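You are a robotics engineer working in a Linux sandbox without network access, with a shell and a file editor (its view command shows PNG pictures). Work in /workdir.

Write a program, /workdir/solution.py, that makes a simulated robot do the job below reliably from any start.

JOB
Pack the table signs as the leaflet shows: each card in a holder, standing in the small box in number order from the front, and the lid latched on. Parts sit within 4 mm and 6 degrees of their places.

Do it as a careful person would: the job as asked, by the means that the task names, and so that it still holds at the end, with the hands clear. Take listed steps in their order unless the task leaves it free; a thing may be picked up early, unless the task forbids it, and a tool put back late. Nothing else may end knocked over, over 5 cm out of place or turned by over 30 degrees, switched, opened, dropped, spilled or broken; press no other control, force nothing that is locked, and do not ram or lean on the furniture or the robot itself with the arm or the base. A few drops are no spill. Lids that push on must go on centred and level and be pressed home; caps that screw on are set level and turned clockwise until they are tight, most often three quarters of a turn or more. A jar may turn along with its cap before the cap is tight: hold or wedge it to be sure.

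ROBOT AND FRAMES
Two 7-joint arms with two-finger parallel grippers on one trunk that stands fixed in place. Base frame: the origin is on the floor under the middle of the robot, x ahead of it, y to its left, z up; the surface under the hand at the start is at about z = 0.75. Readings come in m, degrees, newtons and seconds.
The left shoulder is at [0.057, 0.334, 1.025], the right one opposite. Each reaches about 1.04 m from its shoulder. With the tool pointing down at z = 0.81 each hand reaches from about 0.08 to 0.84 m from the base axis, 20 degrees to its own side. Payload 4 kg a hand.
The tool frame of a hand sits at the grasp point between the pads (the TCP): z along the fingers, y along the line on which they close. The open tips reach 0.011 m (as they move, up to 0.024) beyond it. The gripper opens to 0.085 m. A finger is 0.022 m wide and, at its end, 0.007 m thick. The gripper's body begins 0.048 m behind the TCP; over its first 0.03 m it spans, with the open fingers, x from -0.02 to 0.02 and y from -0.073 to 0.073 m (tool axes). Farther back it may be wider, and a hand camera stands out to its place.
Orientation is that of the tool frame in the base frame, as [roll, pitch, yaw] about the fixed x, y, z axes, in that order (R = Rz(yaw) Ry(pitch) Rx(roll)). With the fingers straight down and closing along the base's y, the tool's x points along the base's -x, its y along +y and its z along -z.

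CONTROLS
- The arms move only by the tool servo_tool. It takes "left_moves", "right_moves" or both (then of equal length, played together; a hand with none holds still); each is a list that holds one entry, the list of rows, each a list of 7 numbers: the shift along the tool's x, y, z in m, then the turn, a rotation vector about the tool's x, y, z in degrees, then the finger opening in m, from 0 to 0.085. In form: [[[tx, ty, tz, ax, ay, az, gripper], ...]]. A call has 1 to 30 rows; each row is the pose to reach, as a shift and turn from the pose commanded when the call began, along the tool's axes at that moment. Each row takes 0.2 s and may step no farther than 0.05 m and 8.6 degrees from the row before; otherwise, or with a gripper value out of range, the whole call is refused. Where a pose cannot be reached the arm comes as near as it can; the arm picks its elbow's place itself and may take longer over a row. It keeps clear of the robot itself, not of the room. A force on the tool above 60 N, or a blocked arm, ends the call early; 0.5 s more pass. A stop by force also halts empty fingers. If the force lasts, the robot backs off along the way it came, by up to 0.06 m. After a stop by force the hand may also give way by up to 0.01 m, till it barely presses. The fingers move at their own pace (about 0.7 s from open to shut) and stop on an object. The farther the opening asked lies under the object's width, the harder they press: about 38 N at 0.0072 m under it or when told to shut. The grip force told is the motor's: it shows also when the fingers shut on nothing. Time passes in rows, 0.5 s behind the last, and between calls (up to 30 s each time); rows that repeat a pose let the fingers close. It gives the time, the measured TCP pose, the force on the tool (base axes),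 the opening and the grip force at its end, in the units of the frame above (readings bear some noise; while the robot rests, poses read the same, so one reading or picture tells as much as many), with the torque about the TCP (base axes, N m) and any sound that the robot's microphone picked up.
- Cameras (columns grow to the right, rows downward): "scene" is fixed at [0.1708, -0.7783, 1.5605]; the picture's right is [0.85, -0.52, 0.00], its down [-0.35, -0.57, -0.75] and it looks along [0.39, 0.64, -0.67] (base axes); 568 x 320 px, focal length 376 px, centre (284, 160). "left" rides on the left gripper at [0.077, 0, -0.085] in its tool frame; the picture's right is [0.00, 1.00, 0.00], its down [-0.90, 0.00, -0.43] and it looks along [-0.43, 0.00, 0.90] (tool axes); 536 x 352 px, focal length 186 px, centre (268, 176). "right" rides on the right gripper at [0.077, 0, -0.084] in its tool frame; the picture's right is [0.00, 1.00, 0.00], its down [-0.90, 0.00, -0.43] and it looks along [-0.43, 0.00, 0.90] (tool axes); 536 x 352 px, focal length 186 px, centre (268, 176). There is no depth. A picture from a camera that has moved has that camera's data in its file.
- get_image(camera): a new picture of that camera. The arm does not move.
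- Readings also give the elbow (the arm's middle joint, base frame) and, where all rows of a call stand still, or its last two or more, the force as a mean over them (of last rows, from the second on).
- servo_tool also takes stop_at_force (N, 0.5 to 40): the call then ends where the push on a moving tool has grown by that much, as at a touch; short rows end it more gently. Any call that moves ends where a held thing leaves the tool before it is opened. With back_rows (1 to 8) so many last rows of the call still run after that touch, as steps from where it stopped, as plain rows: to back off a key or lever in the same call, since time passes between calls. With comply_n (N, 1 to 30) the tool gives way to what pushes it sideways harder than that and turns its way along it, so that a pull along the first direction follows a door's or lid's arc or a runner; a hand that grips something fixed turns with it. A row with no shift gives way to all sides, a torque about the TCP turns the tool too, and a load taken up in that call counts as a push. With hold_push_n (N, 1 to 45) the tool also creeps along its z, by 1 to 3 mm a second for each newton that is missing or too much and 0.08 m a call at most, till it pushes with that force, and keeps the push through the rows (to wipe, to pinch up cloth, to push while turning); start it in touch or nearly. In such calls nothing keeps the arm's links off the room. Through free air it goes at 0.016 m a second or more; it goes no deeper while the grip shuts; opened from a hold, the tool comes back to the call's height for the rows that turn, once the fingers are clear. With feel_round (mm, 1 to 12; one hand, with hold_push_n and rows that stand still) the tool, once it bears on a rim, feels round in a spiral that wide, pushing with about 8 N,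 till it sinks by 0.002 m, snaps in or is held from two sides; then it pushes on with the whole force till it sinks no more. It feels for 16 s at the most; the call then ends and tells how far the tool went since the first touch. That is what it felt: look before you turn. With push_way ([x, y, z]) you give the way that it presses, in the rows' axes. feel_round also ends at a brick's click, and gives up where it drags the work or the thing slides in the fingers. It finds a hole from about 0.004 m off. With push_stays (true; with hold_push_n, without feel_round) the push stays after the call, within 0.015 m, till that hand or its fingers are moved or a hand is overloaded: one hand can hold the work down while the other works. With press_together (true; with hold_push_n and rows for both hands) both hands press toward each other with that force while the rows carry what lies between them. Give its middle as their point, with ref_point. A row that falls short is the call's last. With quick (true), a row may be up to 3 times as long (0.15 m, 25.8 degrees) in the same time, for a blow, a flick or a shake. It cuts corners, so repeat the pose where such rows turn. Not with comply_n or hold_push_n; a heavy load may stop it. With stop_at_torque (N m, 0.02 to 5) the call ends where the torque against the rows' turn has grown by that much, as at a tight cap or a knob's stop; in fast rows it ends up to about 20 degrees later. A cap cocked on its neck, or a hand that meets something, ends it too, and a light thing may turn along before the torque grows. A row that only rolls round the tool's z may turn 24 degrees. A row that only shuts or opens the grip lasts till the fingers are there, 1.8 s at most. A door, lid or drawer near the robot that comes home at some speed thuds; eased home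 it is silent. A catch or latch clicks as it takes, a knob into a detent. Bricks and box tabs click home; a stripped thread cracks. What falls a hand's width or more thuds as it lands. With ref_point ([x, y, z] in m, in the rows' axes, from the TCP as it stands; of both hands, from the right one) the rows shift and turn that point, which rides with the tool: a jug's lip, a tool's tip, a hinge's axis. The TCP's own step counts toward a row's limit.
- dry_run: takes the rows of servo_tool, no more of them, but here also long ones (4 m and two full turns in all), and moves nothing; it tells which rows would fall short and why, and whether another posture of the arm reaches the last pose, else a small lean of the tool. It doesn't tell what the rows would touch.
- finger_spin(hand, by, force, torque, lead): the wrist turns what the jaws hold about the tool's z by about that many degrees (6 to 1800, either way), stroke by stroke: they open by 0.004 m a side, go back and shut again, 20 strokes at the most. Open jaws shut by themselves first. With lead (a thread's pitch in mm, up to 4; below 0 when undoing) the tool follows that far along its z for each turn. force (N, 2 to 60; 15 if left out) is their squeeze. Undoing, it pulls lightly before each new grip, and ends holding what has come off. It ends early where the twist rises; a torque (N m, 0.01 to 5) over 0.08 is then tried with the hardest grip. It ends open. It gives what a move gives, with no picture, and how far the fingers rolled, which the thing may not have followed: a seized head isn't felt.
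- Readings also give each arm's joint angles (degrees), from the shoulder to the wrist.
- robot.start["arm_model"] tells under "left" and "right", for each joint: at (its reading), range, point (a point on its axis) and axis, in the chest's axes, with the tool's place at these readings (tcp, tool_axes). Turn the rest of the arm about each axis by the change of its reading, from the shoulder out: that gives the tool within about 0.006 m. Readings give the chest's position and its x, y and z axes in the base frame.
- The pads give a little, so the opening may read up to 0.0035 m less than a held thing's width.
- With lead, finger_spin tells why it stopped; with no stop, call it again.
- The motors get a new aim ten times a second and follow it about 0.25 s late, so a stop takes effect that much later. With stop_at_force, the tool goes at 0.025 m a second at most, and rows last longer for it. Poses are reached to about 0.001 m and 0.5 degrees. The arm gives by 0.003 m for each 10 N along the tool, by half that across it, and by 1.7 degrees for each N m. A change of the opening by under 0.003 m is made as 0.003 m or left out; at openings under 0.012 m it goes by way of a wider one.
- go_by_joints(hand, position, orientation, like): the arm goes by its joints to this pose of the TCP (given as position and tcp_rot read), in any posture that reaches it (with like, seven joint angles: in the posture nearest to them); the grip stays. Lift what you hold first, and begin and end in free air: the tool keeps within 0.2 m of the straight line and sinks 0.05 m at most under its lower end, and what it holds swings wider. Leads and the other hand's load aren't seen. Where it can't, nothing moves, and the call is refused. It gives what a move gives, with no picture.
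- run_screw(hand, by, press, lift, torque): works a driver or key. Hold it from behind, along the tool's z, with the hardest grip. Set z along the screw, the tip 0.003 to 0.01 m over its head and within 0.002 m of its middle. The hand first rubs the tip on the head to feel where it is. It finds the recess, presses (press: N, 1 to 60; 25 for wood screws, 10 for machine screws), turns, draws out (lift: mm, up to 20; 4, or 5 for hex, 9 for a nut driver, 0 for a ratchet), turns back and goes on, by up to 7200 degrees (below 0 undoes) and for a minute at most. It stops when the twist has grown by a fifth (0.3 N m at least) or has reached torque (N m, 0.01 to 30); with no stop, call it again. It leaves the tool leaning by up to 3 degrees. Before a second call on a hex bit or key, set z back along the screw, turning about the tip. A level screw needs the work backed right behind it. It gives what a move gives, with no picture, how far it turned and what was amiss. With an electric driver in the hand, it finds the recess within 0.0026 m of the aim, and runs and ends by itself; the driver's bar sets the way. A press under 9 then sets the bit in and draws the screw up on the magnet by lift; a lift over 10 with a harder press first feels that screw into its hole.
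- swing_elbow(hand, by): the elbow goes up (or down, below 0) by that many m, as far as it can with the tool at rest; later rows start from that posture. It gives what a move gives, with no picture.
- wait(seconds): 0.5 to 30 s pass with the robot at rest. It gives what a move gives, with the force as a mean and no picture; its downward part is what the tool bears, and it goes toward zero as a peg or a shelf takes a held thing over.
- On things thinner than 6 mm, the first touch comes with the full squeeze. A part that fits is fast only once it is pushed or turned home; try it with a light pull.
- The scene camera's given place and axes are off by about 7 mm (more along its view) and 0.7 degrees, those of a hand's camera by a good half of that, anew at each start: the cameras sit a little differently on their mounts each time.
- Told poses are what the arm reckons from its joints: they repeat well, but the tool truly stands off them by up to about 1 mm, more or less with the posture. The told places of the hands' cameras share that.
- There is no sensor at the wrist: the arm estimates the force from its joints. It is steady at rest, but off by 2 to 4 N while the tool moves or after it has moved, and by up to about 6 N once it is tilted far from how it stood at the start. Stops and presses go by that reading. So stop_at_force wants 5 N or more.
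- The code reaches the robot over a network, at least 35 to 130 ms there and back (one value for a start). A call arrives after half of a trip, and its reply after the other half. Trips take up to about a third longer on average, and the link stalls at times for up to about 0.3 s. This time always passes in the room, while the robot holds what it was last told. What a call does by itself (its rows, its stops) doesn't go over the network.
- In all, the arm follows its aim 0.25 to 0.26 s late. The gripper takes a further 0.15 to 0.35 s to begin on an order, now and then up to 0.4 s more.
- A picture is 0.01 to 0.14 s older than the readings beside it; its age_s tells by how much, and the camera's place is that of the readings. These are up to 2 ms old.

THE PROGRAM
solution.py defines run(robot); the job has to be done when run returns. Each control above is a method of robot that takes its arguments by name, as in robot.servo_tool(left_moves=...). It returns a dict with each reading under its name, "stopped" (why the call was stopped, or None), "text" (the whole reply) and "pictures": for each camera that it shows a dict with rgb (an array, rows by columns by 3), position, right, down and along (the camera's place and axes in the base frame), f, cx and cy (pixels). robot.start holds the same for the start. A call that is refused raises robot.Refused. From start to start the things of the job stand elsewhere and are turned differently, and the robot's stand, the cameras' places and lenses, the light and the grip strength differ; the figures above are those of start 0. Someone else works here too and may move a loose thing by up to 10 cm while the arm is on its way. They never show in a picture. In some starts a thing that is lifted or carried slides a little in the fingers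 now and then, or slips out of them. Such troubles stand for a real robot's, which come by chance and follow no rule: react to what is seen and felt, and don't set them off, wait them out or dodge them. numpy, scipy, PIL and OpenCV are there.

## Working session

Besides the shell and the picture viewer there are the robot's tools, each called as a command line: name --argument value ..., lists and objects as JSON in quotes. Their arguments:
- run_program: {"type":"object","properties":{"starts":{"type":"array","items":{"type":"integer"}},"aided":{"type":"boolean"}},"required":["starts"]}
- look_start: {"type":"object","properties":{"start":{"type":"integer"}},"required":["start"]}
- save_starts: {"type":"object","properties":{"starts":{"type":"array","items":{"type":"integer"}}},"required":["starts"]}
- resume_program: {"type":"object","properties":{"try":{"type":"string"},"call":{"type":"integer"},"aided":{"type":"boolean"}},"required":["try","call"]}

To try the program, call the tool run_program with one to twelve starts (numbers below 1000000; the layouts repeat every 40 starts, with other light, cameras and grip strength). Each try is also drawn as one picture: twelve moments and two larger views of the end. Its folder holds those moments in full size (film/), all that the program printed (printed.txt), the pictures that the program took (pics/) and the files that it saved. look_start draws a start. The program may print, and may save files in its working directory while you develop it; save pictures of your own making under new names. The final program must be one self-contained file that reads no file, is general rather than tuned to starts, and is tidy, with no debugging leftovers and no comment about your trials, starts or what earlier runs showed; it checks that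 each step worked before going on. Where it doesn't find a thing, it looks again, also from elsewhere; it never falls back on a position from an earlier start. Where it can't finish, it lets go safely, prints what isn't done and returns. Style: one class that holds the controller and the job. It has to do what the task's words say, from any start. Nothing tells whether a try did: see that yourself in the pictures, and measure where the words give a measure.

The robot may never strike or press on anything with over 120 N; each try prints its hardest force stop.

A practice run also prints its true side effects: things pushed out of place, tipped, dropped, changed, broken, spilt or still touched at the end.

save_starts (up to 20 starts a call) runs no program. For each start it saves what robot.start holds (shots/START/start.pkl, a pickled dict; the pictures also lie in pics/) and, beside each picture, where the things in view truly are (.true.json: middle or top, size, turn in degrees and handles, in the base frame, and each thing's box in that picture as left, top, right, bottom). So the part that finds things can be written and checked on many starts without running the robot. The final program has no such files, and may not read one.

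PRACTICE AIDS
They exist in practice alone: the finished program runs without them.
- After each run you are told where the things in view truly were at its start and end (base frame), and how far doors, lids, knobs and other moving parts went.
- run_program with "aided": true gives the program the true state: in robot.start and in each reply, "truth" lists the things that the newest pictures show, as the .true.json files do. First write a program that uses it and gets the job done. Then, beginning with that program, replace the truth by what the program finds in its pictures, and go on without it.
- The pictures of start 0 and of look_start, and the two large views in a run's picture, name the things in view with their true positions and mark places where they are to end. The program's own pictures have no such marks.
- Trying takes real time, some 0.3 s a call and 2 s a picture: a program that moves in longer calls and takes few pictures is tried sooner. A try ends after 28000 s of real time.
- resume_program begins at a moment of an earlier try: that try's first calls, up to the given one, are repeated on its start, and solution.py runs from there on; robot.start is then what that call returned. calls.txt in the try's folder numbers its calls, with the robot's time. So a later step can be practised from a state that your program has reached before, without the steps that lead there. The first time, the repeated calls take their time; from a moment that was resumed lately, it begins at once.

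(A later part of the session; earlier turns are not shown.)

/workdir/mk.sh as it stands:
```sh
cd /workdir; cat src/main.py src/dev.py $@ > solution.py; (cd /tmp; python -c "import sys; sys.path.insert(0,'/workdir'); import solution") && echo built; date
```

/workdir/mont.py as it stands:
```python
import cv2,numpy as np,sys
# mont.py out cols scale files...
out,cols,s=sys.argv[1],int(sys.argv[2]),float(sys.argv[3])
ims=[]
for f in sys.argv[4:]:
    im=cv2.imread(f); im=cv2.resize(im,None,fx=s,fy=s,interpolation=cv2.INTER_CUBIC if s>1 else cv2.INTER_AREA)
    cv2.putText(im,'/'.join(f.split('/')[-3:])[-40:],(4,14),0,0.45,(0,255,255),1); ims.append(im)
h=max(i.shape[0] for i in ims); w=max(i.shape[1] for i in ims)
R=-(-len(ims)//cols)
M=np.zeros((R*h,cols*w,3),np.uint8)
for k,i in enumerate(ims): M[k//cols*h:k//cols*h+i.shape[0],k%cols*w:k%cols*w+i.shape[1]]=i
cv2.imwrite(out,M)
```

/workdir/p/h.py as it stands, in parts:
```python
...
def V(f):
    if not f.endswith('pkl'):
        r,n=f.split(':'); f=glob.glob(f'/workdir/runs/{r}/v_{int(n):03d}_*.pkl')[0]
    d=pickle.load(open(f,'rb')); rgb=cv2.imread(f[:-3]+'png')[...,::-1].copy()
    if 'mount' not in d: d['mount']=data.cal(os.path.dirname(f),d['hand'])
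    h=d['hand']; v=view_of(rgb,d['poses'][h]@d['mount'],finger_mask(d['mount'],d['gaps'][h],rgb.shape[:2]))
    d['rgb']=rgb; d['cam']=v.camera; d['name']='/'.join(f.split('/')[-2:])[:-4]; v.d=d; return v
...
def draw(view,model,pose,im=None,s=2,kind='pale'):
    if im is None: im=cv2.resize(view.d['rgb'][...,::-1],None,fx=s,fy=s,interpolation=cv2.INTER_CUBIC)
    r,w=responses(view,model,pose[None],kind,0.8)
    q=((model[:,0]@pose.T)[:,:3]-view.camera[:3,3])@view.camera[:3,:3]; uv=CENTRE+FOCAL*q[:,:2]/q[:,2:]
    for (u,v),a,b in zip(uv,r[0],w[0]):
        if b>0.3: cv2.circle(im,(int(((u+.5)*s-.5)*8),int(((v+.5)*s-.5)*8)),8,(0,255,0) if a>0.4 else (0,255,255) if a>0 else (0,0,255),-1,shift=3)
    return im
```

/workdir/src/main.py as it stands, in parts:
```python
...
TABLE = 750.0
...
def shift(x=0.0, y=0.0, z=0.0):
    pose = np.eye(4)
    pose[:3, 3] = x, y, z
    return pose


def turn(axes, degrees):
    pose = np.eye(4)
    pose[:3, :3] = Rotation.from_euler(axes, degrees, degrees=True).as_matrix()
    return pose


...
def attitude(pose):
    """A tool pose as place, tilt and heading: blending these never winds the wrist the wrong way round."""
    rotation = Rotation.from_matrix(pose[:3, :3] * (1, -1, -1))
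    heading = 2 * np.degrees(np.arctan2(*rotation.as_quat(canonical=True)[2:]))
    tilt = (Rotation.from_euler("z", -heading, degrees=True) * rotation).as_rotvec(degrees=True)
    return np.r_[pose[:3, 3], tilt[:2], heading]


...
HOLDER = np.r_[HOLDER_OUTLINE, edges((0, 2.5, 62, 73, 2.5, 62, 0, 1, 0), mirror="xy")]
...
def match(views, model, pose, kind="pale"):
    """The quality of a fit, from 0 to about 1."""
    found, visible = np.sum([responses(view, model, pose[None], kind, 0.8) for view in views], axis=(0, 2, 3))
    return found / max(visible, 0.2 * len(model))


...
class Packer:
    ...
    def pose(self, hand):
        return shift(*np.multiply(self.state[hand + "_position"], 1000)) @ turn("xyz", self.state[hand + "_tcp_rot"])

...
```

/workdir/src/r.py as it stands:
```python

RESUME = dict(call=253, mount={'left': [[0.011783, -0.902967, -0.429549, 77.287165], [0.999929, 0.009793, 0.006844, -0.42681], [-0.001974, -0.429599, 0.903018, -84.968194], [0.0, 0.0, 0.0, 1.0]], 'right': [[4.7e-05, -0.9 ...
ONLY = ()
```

View /workdir/runs/124_start214/film.png

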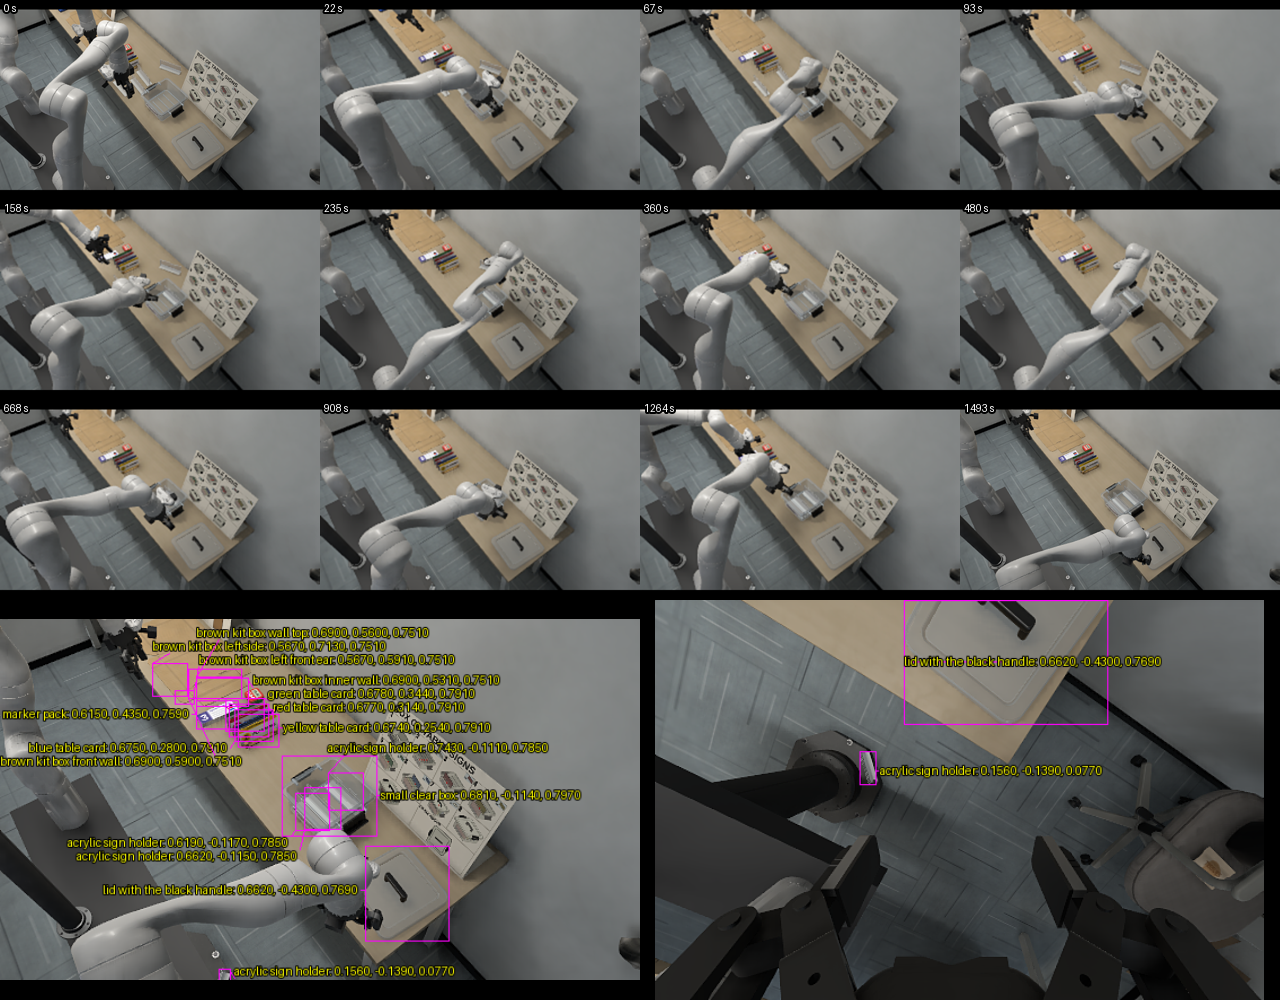

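```bash
cd /workdir; ls runs/124_start214 | head; grep -n -i "thud\|left the\|stopped\|leaves\|slip" runs/124_start214/calls.txt | cut -c1-260 | head; sed -n 1,3p runs/124_start214/calls.txt | cut -c1-300; sed -n 460,600p src/main.py; cat rs.py
```

```text
calls.txt
film
film.png
pics
printed.txt
solution.py
1 3.0 s go_by_joints
2 5.8 s go_by_joints
3 8.5 s go_by_joints
        clear = finger_mask(self.mount[hand], self.gap(hand), rgb.shape[:2])
        return view_of(rgb, self.pose(hand) @ self.mount[hand], clear)

    def path(self, hand, poses, step):
        """Poses, one for each row, that lead from the hand's aim through the given ones."""
        rows = [self.aim[hand]]
        for pose in poses:
            start, end = attitude(rows[-1]), attitude(pose)
            count = int(max(norm((end - start)[:3]) / step, norm((end - start)[3:]) / 6)) + 1
            for count in range(count, 4 * count + 4):
                leg = [within_reach(hand, from_attitude(values)) for values in np.linspace(start, end, count + 1)[1:]]
                if max(map(apart, rows[-1:] + leg, leg)) < 48:
                    break
            rows += leg
        return rows[1:]

    def play(self, paths, pressing=False, **options):
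        """Runs hands through paths of equal length; False if a touch that was to be expected ended them."""
        for row in range(0, max(map(len, paths.values())), 30):
            moves = {}
            for hand, poses in paths.items():
                steps = np.array([offset(pose, self.aim[hand]) for pose in poses[row:row + 30]])
                rows = np.c_[steps[:, :3] / 1000, steps[:, 3:], np.full(len(steps), self.opening[hand] / 1000)]
                moves[hand + "_moves"] = [rows.tolist()]
            self.inspection = {}
            stopped = self.note(self.robot.servo_tool(**moves, **options))["stopped"]
            for hand, poses in paths.items():
                self.settle(hand, poses[row:row + 30][-1], stopped, pressing)
            for hand in list(self.held):
                if self.gap(hand) < 0.6:
                    del self.held[hand]
                    self.opening[hand], self.headroom = 14, 45
                    raise RuntimeError(f"the {hand} hand lost what it held")
            if stopped:
                require(pressing or "stop_at_force" in options, stopped)
                return False
        return True

    def settle(self, hand, goal, stopped, pressing):
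        """Keeps track of the pose commanded, from which the next call's rows count."""
        if not (stopped or pressing) and apart(self.pose(hand), goal) > 3:
            self.note(self.robot.wait(seconds=0.5))
        miss = offset(self.pose(hand), goal)
        pressing = pressing or norm(self.force(hand)) > 10
        share = 1.0 if stopped else 0.0 if pressing else 1.0 if norm(miss[:3]) > 3 else 0.3
        self.aim[hand] = goal @ nudges([miss * share])[0]
        if not (stopped or pressing) and norm(miss[:3]) > 20:
            self.cramped.add(hand)
            raise RuntimeError(f"the {hand} arm fell short")

    def move(self, hand, *poses, step=40, **options):
        return self.play({hand: self.path(hand, poses, step)}, **options)

    def fingers(self, hand, opening):
        self.opening[hand] = opening
        self.play({hand: [self.aim[hand]]}, pressing=True)

    def rise(self, hand, height, **options):
        if self.aim[hand][2, 3] < height - 10:
            self.move(hand, shift(z=height - self.aim[hand][2, 3]) @ self.aim[hand], step=30, **options)

    def travel(self, hand, pose, opening=OPEN):
        """Goes up, across and down to pose, or as near to it as the hand reaches."""
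        height = CLEAR + self.headroom + 20 * (hand in self.held)
        self.rise(hand, height - 15, pressing=hand in self.cramped)
        swing, lift, *_, wrist, _ = self.state[hand + "_joint angles"]
        if hand in self.cramped or abs(swing) > 110 or lift < -3 or wrist < -45:
            self.home(hand)
        if hand not in self.held:
            self.opening[hand] = opening
        self.move(hand, *(shift(z=max(0, height - end[2, 3])) @ end for end in (self.aim[hand], pose)), pose)

    def home(self, hand):
        """Brings the arm into its working posture, in short hops of the joints."""
        self.rise(hand, 1040, pressing=True)
        for joints in np.linspace(self.state[hand + "_joint angles"], POSTURE, 5)[1:]:
            pose = reckon(self.robot.start["arm_model"][hand], joints)
            angles = Rotation.from_matrix(pose[:3, :3]).as_euler("xyz", degrees=True)
            with suppress(self.robot.Refused):
                self.note(self.robot.go_by_joints(hand=hand, position=(pose[:3, 3] / 1000).tolist(),
                                                  orientation=angles.tolist(), like=joints.tolist()))
        self.aim[hand] = self.pose(hand)
        self.cramped.discard(hand)

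    def park(self, hand):
        pose = shift(440, 490 * SIDE[hand], 1010) @ tool(-30 * SIDE[hand], 10)
        if apart(self.aim[hand], pose) > 5:
            self.travel(hand, pose)

    def grasp(self, hand, thing, width, slack=0):
        """Shuts the fingers on a thing of this width that stands at this pose; one that is cocked reads wider."""
        self.fingers(hand, 0)
        if not 0.9 * width - 0.6 < self.gap(hand) < 1.1 * width + 0.6 + slack:
            self.fingers(hand, width + 12)
            self.move(hand, self.aim[hand] @ shift(z=-40), step=15)
            raise RuntimeError(f"the {hand} hand did not get a proper grip")
        self.origin[hand] = thing
        self.held[hand] = inv(self.pose(hand)) @ thing
        self.held[hand][1, 3] *= abs(self.held[hand][1, 1]) < 0.5  # the fingers centre what they hold upright

    def carried(self, hand):
        return self.pose(hand) @ self.held[hand]

    def release(self, hand, opening, back):
        del self.held[hand]
        self.fingers(hand, opening)
        self.move(hand, self.aim[hand] @ shift(z=-back), step=15)

    def approach(self, hand, *poses, step=12):
        """Goes on gently; on a touch it backs off and the step has failed."""
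        start = self.aim[hand]
        if not self.move(hand, *poses, step=step, stop_at_force=10):
            self.move(hand, start, step=15)
            raise RuntimeError(f"something is in the way of the {hand} hand")

    def carry(self, hand, *poses, step=30, **options):
        """Moves the held thing through these poses."""
        return self.move(hand, *(pose @ inv(self.held[hand]) for pose in poses), step=step, **options)

    def set_down(self, hand, place, lowest=-10):
        """Lowers the held thing till it touches; tells how far over its place it then should be."""
        self.carry(hand, shift(z=lowest) @ place, step=5, stop_at_force=6)
        return (self.carried(hand) - place)[2, 3]

    def put_back(self, hand):
        """Lowers the held thing where it was taken, till it touches, and leaves it there."""
        place = self.origin[hand]
        self.park(OTHER[hand])
        self.travel(hand, shift(z=40) @ place @ inv(self.held[hand]))
        self.set_down(hand, shift(z=TABLE - place[2, 3]) @ place)
        self.release(hand, self.gap(hand) + 12, 40)

    def seat(self, hand, place, lowest=-10):
        """Sets the held thing into a snug place, feeling round if it lands on an edge; True if it went in."""
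        height = self.set_down(hand, place, lowest)
        if not 7 < height < 19:
            return height <= 7
        self.move(hand, shift(z=4) @ self.aim[hand])
        self.play({hand: [self.aim[hand]] * 3}, pressing=True, hold_push_n=8, feel_round=6,
                  push_way=(-self.aim[hand][2, :3]).tolist())
        self.aim[hand] = self.pose(hand)
"""rs.py RUN CALL [ONLY colours]: writes src/r.py with what the program knew at that call."""
import sys, glob, pickle
sys.path.insert(0, 'src')
from main import shift, turn, BAYS
run, call = sys.argv[1], int(sys.argv[2])
ds = [pickle.load(open(f, 'rb')) for f in sorted(glob.glob(f'runs/{run}/v_*.pkl'))]
mount = {d['hand']: d['mount'].round(6).tolist() for d in ds}
past = [d for d in ds if d['call'] <= call] or ds[:1]
d = past[-1]
last = {t['name'].split()[0]: t for e in past for t in e['truth'] or [] if 'table card' in t['name']}
cards = {k: shift(t['centre'][0] * 1000, t['centre'][1] * 1000, 756) @ turn('z', t['yaw']) for k, t in last.items() if t['tilt'] < 9 and abs(t['centre'][2] - .791) < .0015 and abs(t['yaw']) < 45}
L = lambda m: {k: v.round(6).tolist() for k, v in m.items()}
open('src/r.py', 'w').write(f"\nRESUME = dict(call={call}, mount={mount}, box={None if d['box'] is None else d['box'].round(6).tolist()}, slots={L(d['slots'])}, held={L(d['held'])}, cards={L(cards)})\nONLY = {tuple(sys.argv[3:])}\n")
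print(d['tag'], d['call'], list(d['slots']), list(d['held']), list(cards))
```

```bash
cd /workdir; sed -n 100,135p runs/124_start214/calls.txt | cut -c1-200 | paste - - - ; ls runs/124_start214/pics | grep png | sed -n 1,60p | tr '\n' ' '; cat src/dev.py; cat p/h.py
```

```text
100 241.6 s servo_tool	101 241.7 s get_image	102 246.2 s servo_tool
103 246.3 s get_image	104 248.5 s servo_tool	105 248.6 s get_image
106 251.6 s servo_tool	107 251.6 s get_image	108 253.8 s servo_tool
109 253.9 s get_image	110 266.2 s servo_tool	111 270.4 s servo_tool
112 270.5 s get_image	113 272.3 s servo_tool	114 272.4 s get_image
115 305.6 s servo_tool	116 310.2 s servo_tool	117 310.4 s get_image
118 312.0 s servo_tool	119 315.4 s servo_tool	120 315.5 s get_image
121 316.9 s servo_tool	122 318.2 s servo_tool	123 319.2 s servo_tool
124 321.3 s servo_tool	125 323.2 s servo_tool	126 324.0 s servo_tool
127 325.2 s servo_tool	128 326.4 s servo_tool	129 327.8 s servo_tool
130 331.1 s servo_tool	131 335.3 s servo_tool	132 335.4 s get_image
133 336.6 s servo_tool	134 336.7 s get_image	135 340.6 s servo_tool
000_left.png 000_right.png 000_scene.png 014_right.png 016_left.png 019_right.png 021_left.png 025_right.png 028_right.png 030_right.png 034_right.png 041_right.png 049_right.png 052_right.png 054_right.png 058_right.png 067_right.png 069_left.png 072_right.png 074_left.png 078_right.png 080_right.png 083_right.png 085_left.png 087_right.png 090_left.png 094_right.png 096_right.png 099_right.png 102_right.png 109_right.png 117_right.png 119_right.png 121_right.png 123_right.png 125_right.png 128_left.png 130_right.png 132_left.png 136_right.png 138_right.png 142_left.png 145_left.png 158_right.png 160_right.png 163_right.png 165_left.png 167_right.png 169_left.png 173_right.png 175_right.png 178_right.png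 180_left.png 182_right.png 184_left.png 188_right.png 190_right.png 193_right.png 196_right.png 202_right.png 

# ---- development only
import pickle, sys
np.set_printoptions(precision=1, suppress=True, linewidth=170)
LOG = open("log.txt", "w", buffering=1)
JOINTS = open("joints.txt", "w", buffering=1)
def caller(skip=("look", "note", "play", "move", "carry", "travel", "fingers", "<listcomp>", "<genexpr>", "locate", "inspect", "find_box", "refine", "logged", "settle", "missed", "both", "rise", "check_bays", "path")):
    f = sys._getframe(2)
    while f.f_code.co_name in skip: f = f.f_back
    return f.f_code.co_name
def as_frame(t): return shift(t["centre"][0] * 1000, t["centre"][1] * 1000, t["foot_top_z"][0] * 1000) @ turn("z", t["yaw"])
plain_refine = refine
def logged(views, model, pose, spread, kind="pale", **kw):
    fit, q = plain_refine(views, model, pose, spread, kind, **kw)
    if sys._getframe(1).f_code.co_name in ("search", "calibrate", "search_askew", "<listcomp>", "<genexpr>") or tuple(spread[:2]) == (25, 25): return fit, q
    name = next((k for k, v in globals().items() if v is model and k.isupper()), "?")
    key = {"BOX": "small clear", "LID": "lid with", "HOLDER": "holder", "HOLDER_SIDE": "holder", "HOLDER_OUTLINE": "holder", "SHUT_BOX": "small clear"}.get(name, kind + " table")
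    if name == "HOLDER" and q < 0.15 or caller() == "find_leaning": return fit, q
    ts = [t for t in getattr(views[-1], "truth", None) or [] if key in t["name"]]
    s = f"{getattr(views[-1], 'number', 0):3d} {caller():13s} {name:9s} {kind:6s} q {q:.2f} step {offset(fit, pose)}"
    if ts:
        mid = fit @ shift(z={"BOX": 47, "SHUT_BOX": 47, "LID": 19, "HOLDER": 31, "HOLDER_SIDE": 31, "HOLDER_OUTLINE": 31}.get(name, 35))
        t = min(ts, key=lambda t: norm(np.multiply(t["centre"], 1000) - mid[:3, 3]))
        s += f" err {mid[:3, :3].T @ (mid[:3, 3] - np.multiply(t['centre'], 1000))} yaw {(yaw_of(fit) - t['yaw'] + 45) % 90 - 45:.1f} tilt {t['tilt']}"
    print(s, file=LOG)
    return fit, q
refine = logged
plain_latch = latch_angle
def latch_angle(view, box, hand):
    a = plain_latch(view, box, hand)
    print(f"{view.number:3d} latch {hand} {a} true", [t.get("now") for t in view.truth or [] if hand + " latch" in t["name"]], file=LOG)
    return a
class Dev(Packer):
    def __init__(self, robot):
        self.count = self.calls = 0
        if "RESUME" in globals():
            global calibrate
            calibrate = lambda hand: np.array(RESUME["mount"][hand])
            robot.start["pictures"] = {h: {"rgb": h} for h in SIDE}
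            super().__init__(robot)
            self.calls = RESUME["call"]
            self.box = np.array(RESUME["box"])
            self.slots = {k: np.array(v) for k, v in RESUME["slots"].items()}; self.origin = {h: shift(560, 60, TABLE) for h in SIDE}
            self.cards = {k: np.array(v) for k, v in RESUME["cards"].items()}
            self.held = {k: np.array(v) for k, v in RESUME["held"].items() if 0.6 < self.gap(k) < 17}
            self.opening = {h: 0 if h in self.held else min(OPEN, max(0, self.gap(h))) for h in SIDE}
            return
        super().__init__(robot)
        for hand in SIDE: cv2.imwrite(f"v_000_{hand}.png", robot.start["pictures"][hand]["rgb"][..., ::-1])
    def note(self, reply):
        self.calls += 1
        print(self.calls, caller(), *[np.round(reply[h + "_joint angles"]).astype(int) for h in SIDE if h + "_joint angles" in reply], file=JOINTS)
        heard = [l for l in reply["text"].split("\n") if l.startswith("heard")]
        if heard or reply.get("stopped"): print(f"    call {self.calls} t {reply['time_s']} {caller()} {heard} {(reply.get('stopped') or '')[:85]}", file=LOG)
        if caller() == "shut_latches" and "left_force" in reply and norm(reply["left_force"]) > 5: print("    push", self.calls, *[np.r_[(inv(self.box) @ np.r_[reply[h + "_force"], 0])[:3], (inv(self.box) @ shift(*np.multiply(reply[h + "_position"], 1000)) @ turn("xyz", reply[h + "_tcp_rot"]) @ (11, 0, TIP, 1))[1:3]] for h in SIDE], file=LOG)
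        if any("thud" in l for l in heard): print("  thud", caller(), "call", self.calls)
        return super().note(reply)
    def settle(self, hand, goal, stopped, pressing):
        try: super().settle(hand, goal, stopped, pressing)
        finally: self.missed(hand, goal, stopped, pressing)
    def missed(self, hand, goal, stopped, pressing):
        miss = offset(self.pose(hand), goal)
        if not (stopped or pressing) and caller() != "rub" and norm(miss[:3]) > 3: print("  MISS", caller(), hand, miss, attitude(goal), np.round(self.state[hand + "_joint angles"]), "call", self.calls)
    def set_down(self, hand, place, *a):
        height = super().set_down(hand, place, *a)
        print("    set down", offset(self.pose(hand) @ self.held[hand], place), file=LOG)
        if height > 7: print("  high touch", caller(), round(height, 1), "call", self.calls)
        return height
    def look(self, hand):
        view = super().look(hand)
        self.count += 1
        tag = caller()
        view.truth, view.number = self.state.get("truth"), self.count
        cv2.imwrite(f"v_{self.count:03d}_{tag}.png", view.rgb[..., ::-1].astype(np.uint8))
        pickle.dump(dict(hand=hand, tag=tag, call=self.calls, truth=view.truth, mount=self.mount[hand], box=self.box, slots=dict(self.slots), poses={h: self.pose(h) for h in SIDE}, gaps={h: self.gap(h) for h in SIDE}, held=dict(self.held)), open(f"v_{self.count:03d}_{tag}.pkl", "wb"))
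        return view
    def survey(self):
        print(f"SURVEY call {self.calls} t {self.state['time_s']} picture {self.count + 1}", file=LOG)
        if self.calls > 5: print(f"  (call {self.calls}, picture {self.count})")
        super().survey()
    def rescue(self, thing, plan, *a, **k):
        print("  rescue", (inv(self.box) @ thing @ (0, 0, 31, 1))[:3], Rotation.from_matrix(thing[:3, :3]).as_euler("xyz", degrees=True), plan[0], attitude(plan[2]), "call", self.calls, "picture", self.count)
        super().rescue(thing, plan, *a, **k)
    def find_card(self, colour):
        card, q = super().find_card(colour)
        rel = lambda p: (inv(self.box) @ p)[:3].round().astype(int).tolist()
        ts = [t for v in self.overview + self.inspect("right") for t in v.truth or [] if colour + " table" in t["name"]]
        print(f"  askew {q:.2f}", rel(card @ (0, 0, 35, 1)), round(np.degrees(np.arccos(card[2, 2]))), "true", [(rel(np.r_[np.multiply(t["centre"], 1000), 1]), t["tilt"]) for t in ts[-1:]], "call", self.calls, "picture", self.count)
        return card, q
    def right_sign(self):
        print("  right_sign", self.covered, [(c, round(o)) for c, o in self.leaning], "call", self.calls, "picture", self.count)
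        super().right_sign()
    def fingers(self, hand, opening):
        super().fingers(hand, opening)
        if opening == 0: print("    shut", hand, round(self.gap(hand), 1), "call", self.calls, file=LOG)
    def see_flat(self, hand, colour, guess):
        flat = super().see_flat(hand, colour, guess)
        print("  flat", hand, flat[:2, 3], round(yaw_of(flat)), "call", self.calls, "picture", self.count, file=LOG)
        return flat
    def plan_edge(self, flat):
        hand, goal = super().plan_edge(flat)
        print("  edge", self.edge[0, 3].round(), "lane", self.lane()[:2, 3], hand, goal[:2, 3], round(yaw_of(goal)), file=LOG)
        return hand, goal
def run(robot):
    d = globals().get('X', Dev)(robot)
    try: d.run()
    except KeyboardInterrupt: pass
    print("t", d.state["time_s"], "calls", d.calls, "pictures", d.count)
import sys,glob,pickle,os
sys.path.insert(0,'/workdir/src')
import data
from data import plane,grid,tile,as_frame,true,true_box
from main import *
import main
np.set_printoptions(precision=1,suppress=True,linewidth=170)
def files(tag,runs): return sorted(glob.glob(f'/workdir/runs/{runs}*/v_*_{tag}.pkl'))
def V(f):
    if not f.endswith('pkl'):
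        r,n=f.split(':'); f=glob.glob(f'/workdir/runs/{r}/v_{int(n):03d}_*.pkl')[0]
    d=pickle.load(open(f,'rb')); rgb=cv2.imread(f[:-3]+'png')[...,::-1].copy()
    if 'mount' not in d: d['mount']=data.cal(os.path.dirname(f),d['hand'])
    h=d['hand']; v=view_of(rgb,d['poses'][h]@d['mount'],finger_mask(d['mount'],d['gaps'][h],rgb.shape[:2]))
    d['rgb']=rgb; d['cam']=v.camera; d['name']='/'.join(f.split('/')[-2:])[:-4]; v.d=d; return v
def pairs(tag,runs):
    fs=files(tag,runs); out=[]; k=0
    while k<len(fs)-1:
        a,b=fs[k],fs[k+1]
        if os.path.dirname(a)==os.path.dirname(b) and int(os.path.basename(b)[2:5])==int(os.path.basename(a)[2:5])+1: out.append((a,b)); k+=2
        else: k+=1
    return out
def truths(vs,name):
    out=[]
    for v in vs:
        for t in v.d['truth']:
            if name in t['name'] and t not in out: out.append(t)
    return out
def draw(view,model,pose,im=None,s=2,kind='pale'):
    if im is None: im=cv2.resize(view.d['rgb'][...,::-1],None,fx=s,fy=s,interpolation=cv2.INTER_CUBIC)
    r,w=responses(view,model,pose[None],kind,0.8)
    q=((model[:,0]@pose.T)[:,:3]-view.camera[:3,3])@view.camera[:3,:3]; uv=CENTRE+FOCAL*q[:,:2]/q[:,2:]
    for (u,v),a,b in zip(uv,r[0],w[0]):
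        if b>0.3: cv2.circle(im,(int(((u+.5)*s-.5)*8),int(((v+.5)*s-.5)*8)),8,(0,255,0) if a>0.4 else (0,255,255) if a>0 else (0,0,255),-1,shift=3)
    return im
```

```bash
cd /workdir; sed -n 36,68p runs/124_start214/calls.txt | cut -c1-200 | paste - - - - ; R=runs/124_start214/pics; python mont.py /tmp/m.png 3 0.8 $R/049_right.png $R/052_right.png $R/054_right.png $R/058_right.png $R/067_right.png $R/069_left.png; ls runs/124_start214/film; sed -n 696,750p src/main.py
```

```text
36 69.0 s servo_tool	37 70.1 s servo_tool	38 71.7 s servo_tool	39 71.8 s get_image
40 73.0 s servo_tool	41 73.1 s get_image	42 76.3 s servo_tool	43 76.4 s get_image
44 77.9 s servo_tool	45 81.4 s servo_tool	46 81.5 s get_image	47 82.9 s servo_tool
48 83.9 s servo_tool	49 85.8 s servo_tool	50 87.3 s servo_tool	51 89.3 s servo_tool
52 93.4 s servo_tool	53 93.5 s get_image	54 95.7 s servo_tool	55 95.8 s get_image
56 98.7 s servo_tool	57 98.8 s get_image	58 101.0 s servo_tool	59 101.1 s get_image
60 110.7 s servo_tool	61 114.4 s servo_tool	62 114.5 s get_image	63 116.2 s servo_tool
64 116.3 s get_image	65 149.8 s servo_tool	66 149.9 s get_image	67 152.3 s servo_tool
68 152.4 s get_image			
00_0s.png
01_22s.png
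02_67s.png
03_93s.png
04_158s.png
05_235s.png
06_360s.png
07_480s.png
08_668s.png
09_908s.png
10_1264s.png
11_1493s.png

    def obstacles(self):
        blocks = list(product(self.cards.values(), ((71, 3, 70), (72, 18, 16))))
        for side in (self.box, self.box @ turn("z", 180)):
            blocks += [(side @ shift(97, 0), (7, 98, 95)), (side @ shift(0, 91), (104, 7, 95)),
                       (side @ shift(0, 115), (45, 17, 80))]
        for holder in self.holders + self.seated():
            blocks += [(holder @ shift(z=31), (74, 5, 31)), (holder @ shift(z=2), (74, 18, 3))]
        return blocks

    def lane(self):
        """The middle of the free strip of table between the box and the rack."""
        left = min([card[1, 3] - 35 for card in self.cards.values()] + [self.box[1, 3] + 350])
        return shift(self.edge[0, 3] + 160, (self.box[1, 3] + 130 + left) / 2, TABLE)

    def free_spot(self, hand, grip, retake=True):
        """A place in the lane, if there is one, for a holder that is held so; the right hand may have to retake it."""
        by_foot, squarely = abs(grip[2, 1]) > 0.5, abs(grip[1, 2]) > 0.97
        stance = TIPPED if squarely else TOPPLED if by_foot else np.eye(4)
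        blocks, lane, spots = self.obstacles(), self.lane(), []
        for x, y, end in product(range(-105, 151, 15), range(-45, 46, 15), (-90, 90)):
            spot = lane @ shift(x, y) @ turn("z", yaw_of(self.box) + end) @ stance
            if strain(hand, spot @ grip) < np.inf and reaches(hand, shift(z=40) @ spot @ grip):
                room = min(clearance(HOLDER_BALLS, blocks, spot), clearance(gripper_balls(16), blocks, spot @ grip))
                far = retake * max(0, norm(stretch("right", level(spot, TABLE) @ tool(90, 20))) - 660)
                twist = abs(attitude(spot @ grip)[5] - attitude(self.aim[hand])[5])
                if room > 0:
                    spots.append((20 * max(0, 20 - room) + 2 * far + 2 * twist + apart(spot, lane), spot))
        return min(spots, key=first, default=(0, None))[1]

    def plan_rescue(self, thing, grips, width):
        """Ways (hand, grip, tool) to take a thing that lies askew, best first; the tool rolls where room is short."""
        blocks, balls, plans = self.obstacles(), gripper_balls(width + 14), []
        for hand, (cost, grip), roll in product(SIDE, grips, range(-30, 31, 10)):
            around = thing @ grip @ shift(z=14) @ turn("x", roll) @ shift(z=-14)
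            way = [around @ shift(z=-back) for back in range(0, 61, 10)] + [shift(z=110) @ around]
            cost += strain(hand, around) + abs(roll)
            if cost < np.inf and reaches(hand, *way):
                room = min(clearance(balls, blocks, *way), clearance(gripper_balls(width), blocks, around))
                if room > -8:
                    plans.append((cost + 6 * max(0, 6 - room), hand, grip, around))
        return [plan[1:] for plan in sorted(plans, key=first)]

    def rescue(self, thing, plan, width, model=None, aside=0):
        hand, grip, around = plan
        self.park(OTHER[hand])
        self.travel(hand, around @ shift(z=-70))
        if model is not None:
            _, quality = refine([self.look(hand)], model, thing, (4, 4, 3, 2, 2, 2))
            require(quality > 0.25, "what has fallen is not where it was seen")
        self.fingers(hand, width + 14)
        self.approach(hand, around @ shift(z=-45), around)
        self.grasp(hand, around @ inv(grip), width, slack=abs(offset(around, thing @ grip)[3]) / 6)
        self.move(hand, *(shift(0, aside, z) @ self.aim[hand] for z in (20, 110)), step=15)
```

View /tmp/m.png

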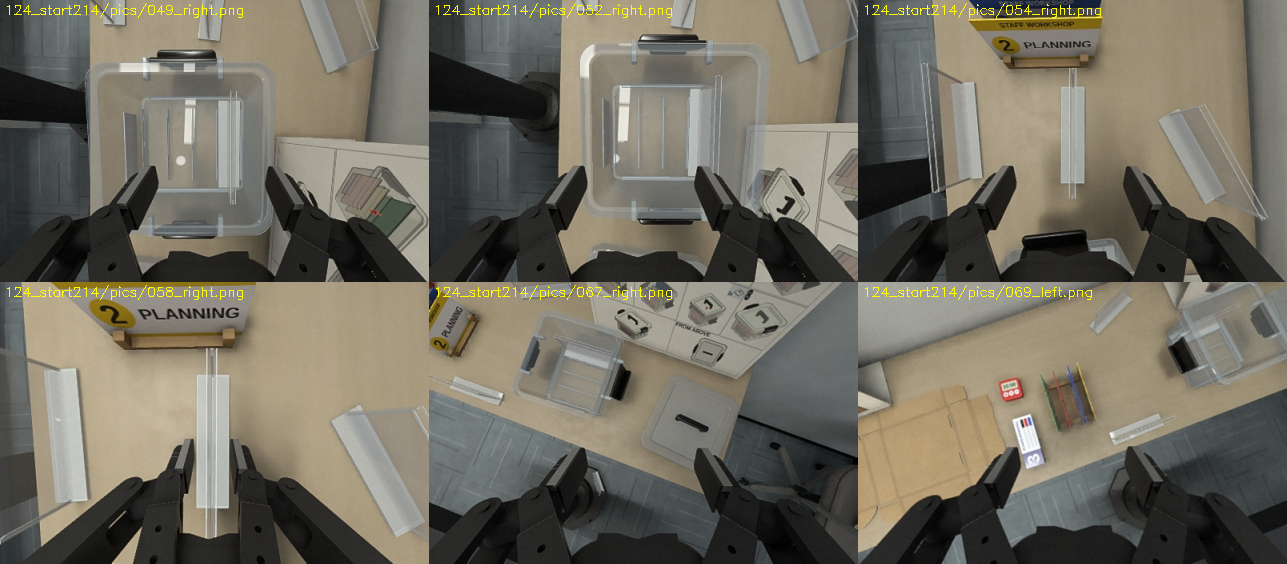

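```bash
cd /workdir; sed -n 1,38p src/main.py; sed -n 186,230p src/main.py; cat > src/x40.py <<'E'
ATTEMPTS = 4
class X(Dev):
    def persist(self, done, act, *what, attempts=4): return super().persist(done, act, *what, attempts=attempts)
    def filling(self): return list(super().filling())[:4]
    def close(self): raise KeyboardInterrupt
    def play(self, paths, *a, **k):
        try: return super().play(paths, *a, **k)
        except RuntimeError:
            for h in paths: print("  at", h, (inv(self.box) @ self.pose(h))[:3, 3], "edge", self.edge[0, 3] - self.box[0, 3], "call", self.calls)
            raise
E
sh mk.sh src/x40.py
```

```text
"""Packs the four table signs into the small box in number order and latches the lid on.

Lengths are in millimetres, angles in degrees, and poses are 4 x 4 matrices in the base frame. A thing's frame lies
in the middle of its foot, z up. Things are found by fitting models of their edges to the hand cameras' pictures.
"""
from contextlib import suppress
from functools import partial
from itertools import cycle, product, takewhile
from types import SimpleNamespace

import cv2
import numpy as np
from numpy.linalg import inv, norm
from scipy.spatial import ConvexHull
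from scipy.spatial.transform import Rotation

SIDE = {"left": 1, "right": -1}
OTHER = {"left": "right", "right": "left"}
TABLE = 750.0
CLEAR = 925.0  # a hand travels with its TCP at least this high
OPEN = 85.0
TIP = 24.0  # how far the shut fingers reach beyond the TCP
REACH = (303.0, 722.0)  # from the shoulder to the wrist
POSTURE = (0, 8, 0, 92, 0, 55, 0)  # the joint angles from which an arm works
FOCAL, CENTRE = 186.2, (267.5, 175.5)
ATTEMPTS = 10

BAYS = {"red": -61.5, "yellow": -20.5, "green": 20.5, "blue": 61.5}  # cards 1 to 4, from the front of the box
CARD_GRIPS = (  # for a fallen card: cost, then height, lean and place along it of the fingertips
    (0, 48, 25, -45), (8, 48, 0, -55), (10, 56, 20, -50), (15, 56, 0, -55), (25, 63, 0, -55), (20, 30, 40, -60),
    (20, 18, 50, -60), (20, 18, 65, -58), (20, 54, 45, -54), (30, 52, 70, -54), (30, 50, 90, -54), (30, 35, 90, -54))
VIEWPOINTS = (  # place, heading and lean of the left hand; the right one mirrors them
    ((505, 350, 1060, 0, 22), (505, 130, 1060, 0, 35)), ((570, 330, 1050, -20, 30), (540, 130, 1020, -15, 25)),
    ((500, 400, 1045, -60, 35), (520, 170, 1020, -40, 35)))


# Geometry


FINGERS = edges(
    (9.8, -46.5, 8.7, 9.6, -43.3, 9.0, 1, 0, 0), (6.6, -42.7, 10.8, -5.3, -42.7, 10.9, 0, 1, 0),
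    (-10.9, -42.6, -0.1, -11.0, -42.7, -22.9, 0, 1, 0), (6.7, -56.0, -22.7, 6.7, -55.9, -1.5, 1, -1, 0),
    (6.8, -66.2, -33.0, 6.7, -61.0, -31.1, 1, 0, 1), (12.0, -71.3, -59.5, 11.6, -74.2, -39.0, 1, -1, 0),
    (-12.0, -61.9, -41.7, -11.9, -60.7, -50.7, -1, 1, 0), (17.0, -33.9, -62.2, 16.8, -40.3, -54.7, 0, -1, -1),
    (16.4, -31.8, -46.4, 16.6, -21.7, -58.2, 0, 1, 1), (9.7, -14.1, -48.3, 9.7, -7.5, -48.4, 0, 0, 1),
    (9.7, -5.8, -49.0, 9.7, -1.7, -50.1, 0, 0, 1), mirror="y", spacing=4)
BOX = edges(
    (104.5, 0, 93, 104.5, 78, 93, -1, 0, 0), (48, 98.3, 93, 84, 98.3, 93, 0, -1, 0),
    (102.5, 87, 93, 93.5, 96.3, 93, -1, -1, 0), (91, 0, 93, 91, 74, 93, 1, 0, 0), (0, 85, 93, 80, 85, 93, 0, 1, 0),
    (41, 90, 79, 41, 108, 79, 1, 0, 0), (48, 90, 79, 48, 108, 79, -1, 0, 0),
    (0, 79.5, 14, 63, 79.5, 14, 0, -1, 0), mirror="xy")
RIBS = edges(*((x, 0, z, x, 70, z, 1, 0, 0) for x, z in ((0, 14), (41, 14), (82, 14), (82, 4))), mirror="xy", spacing=9)
HANDLE = edges(
    (0, 7.8, 32, 36, 7.8, 32, 0, 1, 0), (41, 0, 35.5, 41, 4, 35.5, 1, 0, 0), (41, 0, 9.5, 41, 4, 9.5, 1, 0, 0),
    mirror="xy")
LID = np.r_[HANDLE, edges(
    (102.3, 42, 14, 102.3, 86, 14, -1, 0, 0), (0, 109.3, 12.5, 80, 109.3, 12.5, 0, -1, 0),
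    (99.5, 97, 13, 90, 106.5, 13, -1, -1, 0), mirror="xy")]
SEAT = shift(z=81) @ turn("z", 90)  # the lid in the box's frame
SHUT_BOX = placed(LID, SEAT)
LID_TRIM = shift(0.45, 0.45)  # the right hand's camera tells the lid's seat this much short
HOLDER_OUTLINE = edges(
    (0, 18.3, 4, 73, 18.3, 4, 0, -1, 0), (74, 0, 4.5, 74, 17, 4.5, -1, 0, 0), (0, 4.5, 62, 73, 4.5, 62, 0, -1, 0),
    (74.3, 0, 10, 74.3, 0, 58, -1, 0, 0), (74.5, 0, 62, 74.5, 3.5, 62, -1, 0, 0), mirror="xy")
HOLDER = np.r_[HOLDER_OUTLINE, edges((0, 2.5, 62, 73, 2.5, 62, 0, 1, 0), mirror="xy")]
HOLDER_SIDE = edges(
    (0, 0, 63.5, 73, 0, 63.5, 0, 0, -1), (74.8, 3, 8, 74.8, 3, 60, -1, 0, 0), (0, 18, -0.8, 73, 18, -0.8, 0, 0, 1),
    (0, 18, 5.2, 73, 18, 5.2, 0, 0, -1), (74.5, 4, 2.5, 74.5, 17, 2.5, -1, 0, 0), mirror="x")
TOPPLED = shift(0, 30, 18.6) @ turn("x", 104)  # a holder on its side, in a level frame
TIPPED = shift(y=-18) @ turn("x", 30) @ shift(y=18)  # a holder on the edge of its foot, from where it rights itself
CARD_HEADER = edges(
    (0, 0, 70.3, 69, 0, 70.3, 0, 0, -1), (0, 0, 56, 69, 0, 56, 0, 0, 1), (70, 0, 57, 70, 0, 69, -1, 0, 0), mirror="x")
CARD_TOP = np.r_[CARD_HEADER, edges(
    (0, 1.1, 70, 69, 1.1, 70, 0, -1, 0), (70, 0, 70, 70, 0.5, 70, -1, 0, 0), mirror="xy")]
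CARD_FACE = np.r_[CARD_HEADER, edges(
    (0, 0, 4.7, 69, 0, 4.7, 0, 0, -1), (0, 0, -0.2, 69, 0, -0.2, 0, 0, 1), (70, 0, 1, 70, 0, 4, -1, 0, 0), mirror="x")]
LYING = shift(35, 0, 1) @ turn("z", -90) @ turn("x", 90)  # a card in a level frame whose x runs from header to foot
CARD_FLAT = placed(CARD_FACE, LYING)
EDGE = edges((0, 0, 0, 0, 300, 0, 1, 0, 0), mirror="y", spacing=8)
LATCH_CORNERS = np.array([(38.5, -3, -1.5), (38.5, 2.5, -1.5), (37.5, -13, 29), (39, -1.5, 31), (21, 13, 23)])

random = np.random.default_rng(0)

built
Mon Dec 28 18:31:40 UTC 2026
```

run_program --starts '[211,214]' --aided true

```text
start 211: the program ran to its end; ended at 291 s after 150 calls; force stops 0; side effects: none; picture: runs/125_start211/film.png
truly, at the start (base frame, m): small clear box middle [0.671, -0.1, 0.797], turned -82.0 degrees; lid with the black handle middle [0.686, -0.395, 0.769], turned 18.0 degrees; acrylic sign holder middle [0.543, 0.168, 0.781], turned -93.0 degrees; red table card middle [0.657, 0.337, 0.791], turned 6.0 degrees; acrylic sign holder middle [0.641, 0.119, 0.781], turned -102.0 degrees; yellow table card middle [0.663, 0.278, 0.791], turned 6.0 degrees; acrylic sign holder middle [0.715, 0.162, 0.781], turned -87.0 degrees; green table card middle [0.654, 0.367, 0.791], turned 6.0 degrees; acrylic sign holder middle [0.899, 0.064, 0.781], turned -61.0 degrees; blue table card middle [0.66, 0.304, 0.791], turned 6.0 degrees; left latch of the small box middle [0.655, 0.012, 0.81], turned to 158.0 degrees (shut 0.0, open 158.0); right latch of the small box middle [0.687, -0.212, 0.81], turned to 158.0 degrees (shut 0.0, open 158.0); card rack middle [0.659, 0.32, 0.76], turned 6.0 degrees; marker pack middle [0.615, 0.435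, 0.759], turned -3.0 degrees
truly, at the end (base frame, m): small clear box middle [0.671, -0.1, 0.797], turned -82.0 degrees; lid with the black handle middle [0.686, -0.395, 0.769], turned 18.0 degrees; acrylic sign holder middle [0.651, -0.102, 0.785], turned -82.0 degrees; red table card middle [0.657, 0.337, 0.791], turned 6.0 degrees; acrylic sign holder middle [0.732, -0.091, 0.785], turned -82.0 degrees; yellow table card middle [0.663, 0.278, 0.791], turned 6.0 degrees; acrylic sign holder middle [0.609, -0.108, 0.785], turned -82.0 degrees; green table card middle [0.654, 0.367, 0.791], turned 6.0 degrees; acrylic sign holder middle [0.899, 0.064, 0.781], turned -61.0 degrees; blue table card middle [0.66, 0.304, 0.791], turned 6.0 degrees; brown kit box left front ear middle [0.567, 0.591, 0.751], turned to -0.0 degrees (shut 90.0, open 0.0); marker pack middle [0.615, 0.435, 0.759], turned -3.0 degrees; brown kit box inner wall middle [0.69, 0.531, 0.751], turned to -0.0 degrees (shut 90.0, open 0.0); brown kit box left side middle [0.567, 0.713, 0.751], turned to 0.0 degrees (shut 90.0, open 0.0); brown kit box wall top middle [0.69, 0.56, 0.751], turned to -0.0 degrees (shut 90.0, open 0.0); brown kit box front wall middle [0.69, 0.59, 0.751], turned to -0.0 degrees (shut 90.0, open 0.0)
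truly, parts that move: left latch of the small box turns from 0 (shut) to 158 (open) degrees: 158 at the start, 157.9 to 158 on the way, 157.9 at the end; right latch of the small box turns from 0 (shut) to 158 (open) degrees: 158 at the start, 157.9 to 158 on the way, 157.9 at the end; brown kit box inner wall turns from 90 (shut) to 0 (open) degrees: -0 at the start, -0 to -0 on the way, -0 at the end; brown kit box left front ear turns from 90 (shut) to 0 (open) degrees: -0 at the start, -0 to -0 on the way, -0 at the end; brown kit box left side turns from 90 (shut) to 0 (open) degrees: 0 at the start, 0 to 0 on the way, 0 at the end; brown kit box wall top turns from 90 (shut) to 0 (open) degrees: -0 at the start, -0 to -0 on the way, -0 at the end; brown kit box front wall turns from 90 (shut) to 0 (open) degrees: -0 at the start, -0 to -0 on the way, -0 at the end
  (call 8, picture 0)
Trouble: the holder has been moved.
  (call 88, picture 23)
Trouble: the holder has been moved.
  (call 108, picture 31)
Trouble: the holder has been moved.
  (call 128, picture 39)
Trouble: the holder has been moved.
Not done: the holder for the green card is not in its bay, nor what comes after that.
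t 291.4 calls 150 pictures 47

start 214: the program ran to its end; ended at 265 s after 147 calls; force stops 0; side effects: none; picture: runs/125_start214/film.png
truly, at the start (base frame, m): small clear box middle [0.681, -0.114, 0.797], turned -87.0 degrees; lid with the black handle middle [0.662, -0.43, 0.769], turned -95.0 degrees; acrylic sign holder middle [0.543, 0.151, 0.781], turned -89.0 degrees; red table card middle [0.677, 0.314, 0.791], turned -3.0 degrees; acrylic sign holder middle [0.636, 0.097, 0.781], turned -92.0 degrees; yellow table card middle [0.674, 0.254, 0.791], turned -3.0 degrees; acrylic sign holder middle [0.705, 0.134, 0.781], turned -94.0 degrees; green table card middle [0.678, 0.344, 0.791], turned -3.0 degrees; acrylic sign holder middle [0.885, 0.09, 0.781], turned -64.0 degrees; blue table card middle [0.675, 0.28, 0.791], turned -3.0 degrees; card rack middle [0.676, 0.297, 0.76], turned -3.0 degrees; marker pack middle [0.615, 0.435, 0.759], turned -3.0 degrees; left latch of the small box middle [0.675, -0.001, 0.81], turned to 158.0 degrees (shut 0.0, open 158.0); right latch of the small box middle [0.687, -0.228, 0.81], turned to 158.0 degrees (shut 0.0, open 158.0); red timer middle [0.765, 0.435, 0.759], turned -95.0 degrees
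truly, at the end (base frame, m): small clear box middle [0.713, -0.206, 0.797], turned -87.0 degrees; lid with the black handle middle [0.662, -0.43, 0.769], turned -95.0 degrees; acrylic sign holder middle [0.692, -0.206, 0.785], turned -87.0 degrees; red table card middle [0.677, 0.314, 0.791], turned -3.0 degrees; acrylic sign holder middle [0.775, -0.202, 0.785], turned -87.0 degrees; yellow table card middle [0.674, 0.254, 0.791], turned -3.0 degrees; acrylic sign holder middle [0.651, -0.209, 0.785], turned -87.0 degrees; green table card middle [0.678, 0.344, 0.791], turned -3.0 degrees; acrylic sign holder middle [0.734, -0.203, 0.785], turned -87.0 degrees; blue table card middle [0.675, 0.28, 0.791], turned -3.0 degrees; right latch of the small box middle [0.72, -0.319, 0.81], turned to 157.4 degrees (shut 0.0, open 158.0); left latch of the small box middle [0.706, -0.092, 0.81], turned to 157.9 degrees (shut 0.0, open 158.0); table sign leaflet middle [0.893, -0.303, 0.895], turned -90.0 degrees; brown kit box left front ear middle [0.567, 0.591, 0.751], turned to -0.0 degrees (shut 90.0, open 0.0); marker pack middle [0.615, 0.435, 0.759], turned -3.0 degrees; brown kit box inner wall middle [0.69, 0.531, 0.751], turned to -0.0 degrees (shut 90.0, open 0.0)
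truly, parts that move: left latch of the small box turns from 0 (shut) to 158 (open) degrees: 158 at the start, 157.9 to 158 on the way, 157.9 at the end; right latch of the small box turns from 0 (shut) to 158 (open) degrees: 158 at the start, 157.4 to 158 on the way, 157.4 at the end; brown kit box inner wall turns from 90 (shut) to 0 (open) degrees: -0 at the start, -0 to -0 on the way, -0 at the end; brown kit box left front ear turns from 90 (shut) to 0 (open) degrees: -0 at the start, -0 to -0 on the way, -0 at the end; brown kit box left side turns from 90 (shut) to 0 (open) degrees: 0 at the start, 0 to 0 on the way, 0 at the end; brown kit box wall top turns from 90 (shut) to 0 (open) degrees: -0 at the start, -0 to -0 on the way, -0 at the end; brown kit box front wall turns from 90 (shut) to 0 (open) degrees: -0 at the start, -0 to -0 on the way, -0 at the end
  (call 8, picture 0)
Trouble: the box is not where it was seen.
  (call 21, picture 6)
  (call 114, picture 31)
t 265.3 calls 147 pictures 42
```

```bash
cd /workdir; grep "lift_holder" runs/125_start211/log.txt; cd p; cat > t1.py <<'E'
from h import *
ims=[]
for k in (22,23,30,31):
    v=V(f'125_start211:{k}'); t=min([t for t in v.d['truth'] if 'holder' in t['name']],key=lambda t:abs(t['centre'][0]-.899))
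    pose=shift(t['centre'][0]*1000,t['centre'][1]*1000,TABLE)@turn('z',t['yaw']+90)
    print(v.d['name'],v.d['hand'],attitude(v.d['poses'][v.d['hand']]),t['yaw'],match([v],HOLDER,pose))
    ims.append(draw(v,HOLDER,pose)[:560,216:856])
cv2.imwrite('/tmp/m.png',np.vstack([np.hstack(ims[:2])]))
E
python t1.py
```

```text
  7 lift_holder   HOLDER    pale   q 0.74 step [ 0.  -0.1  0.   0.   0.   0.1] err [-0.3 -1.3  0. ] yaw 0.1 tilt 0
  8 lift_holder   HOLDER    pale   q 0.82 step [-0.3  0.4  0.   0.   0.  -0.1] err [-0.6 -0.9  0. ] yaw -0.0 tilt 0
 12 lift_holder   HOLDER    pale   q 0.57 step [ 0.  0.  0.  0.  0. -0.] err [-0.  -1.1  0. ] yaw -0.1 tilt 0
 13 lift_holder   HOLDER    pale   q 0.71 step [0.2 0.2 0.  0.  0.  0.2] err [ 0.2 -0.8  0. ] yaw 0.1 tilt 0
 17 lift_holder   HOLDER    pale   q 0.81 step [ 0. -0.  0.  0.  0.  0.] err [-0.1 -0.8  0. ] yaw -0.5 tilt 0
 18 lift_holder   HOLDER    pale   q 0.80 step [-0.3 -0.   0.   0.   0.   0. ] err [-0.4 -0.9  0. ] yaw -0.5 tilt 0
 22 lift_holder   HOLDER    pale   q 0.73 step [0.  0.1 0.  0.  0.  0. ] err [-0.6  0.3  0. ] yaw -0.4 tilt 0
 23 lift_holder   HOLDER    pale   q 0.68 step [ 5.6 -0.4  0.   0.   0.  -0.2] err [ 5.  -0.1  0. ] yaw -0.6 tilt 0
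 30 lift_holder   HOLDER    pale   q 0.77 step [ 0.1  0.   0.   0.   0.  -0. ] err [-0.3  0.2  0. ] yaw -0.5 tilt 0
 31 lift_holder   HOLDER    pale   q 0.69 step [ 5.2 -0.4  0.   0.   0.  -0. ] err [ 4.9 -0.1  0. ] yaw -0.5 tilt 0
 38 lift_holder   HOLDER    pale   q 0.76 step [-0.1  0.   0.   0.   0.   0.1] err [-0.7  0.3  0. ] yaw -0.3 tilt 0
 39 lift_holder   HOLDER    pale   q 0.69 step [ 5.6 -0.5  0.   0.   0.  -0.2] err [ 5.  -0.2  0. ] yaw -0.5 tilt 0
 46 lift_holder   HOLDER    pale   q 0.74 step [-0.  0.  0.  0.  0. -0.] err [-0.9 -0.3  0. ] yaw -0.5 tilt 0
 47 lift_holder   HOLDER    pale   q 0.70 step [6.2 0.  0.  0.  0.  0.1] err [ 5.3 -0.2  0. ] yaw -0.4 tilt 0
125_start211/v_022_lift_holder left [860.2  87.1 872.3  18.4 -24.2 -65.4] -61.0 -0.03548322
125_start211/v_023_lift_holder left [890.   71.9 810.8  18.3 -24.2 -65.5] -61.0 -0.0006958947
125_start211/v_030_lift_holder left [859.3  89.  871.7  18.8 -23.9 -66. ] -61.0 -0.036465567
125_start211/v_031_lift_holder left [890.1  70.8 810.6  18.2 -24.1 -65.5] -61.0 -0.020433212
```

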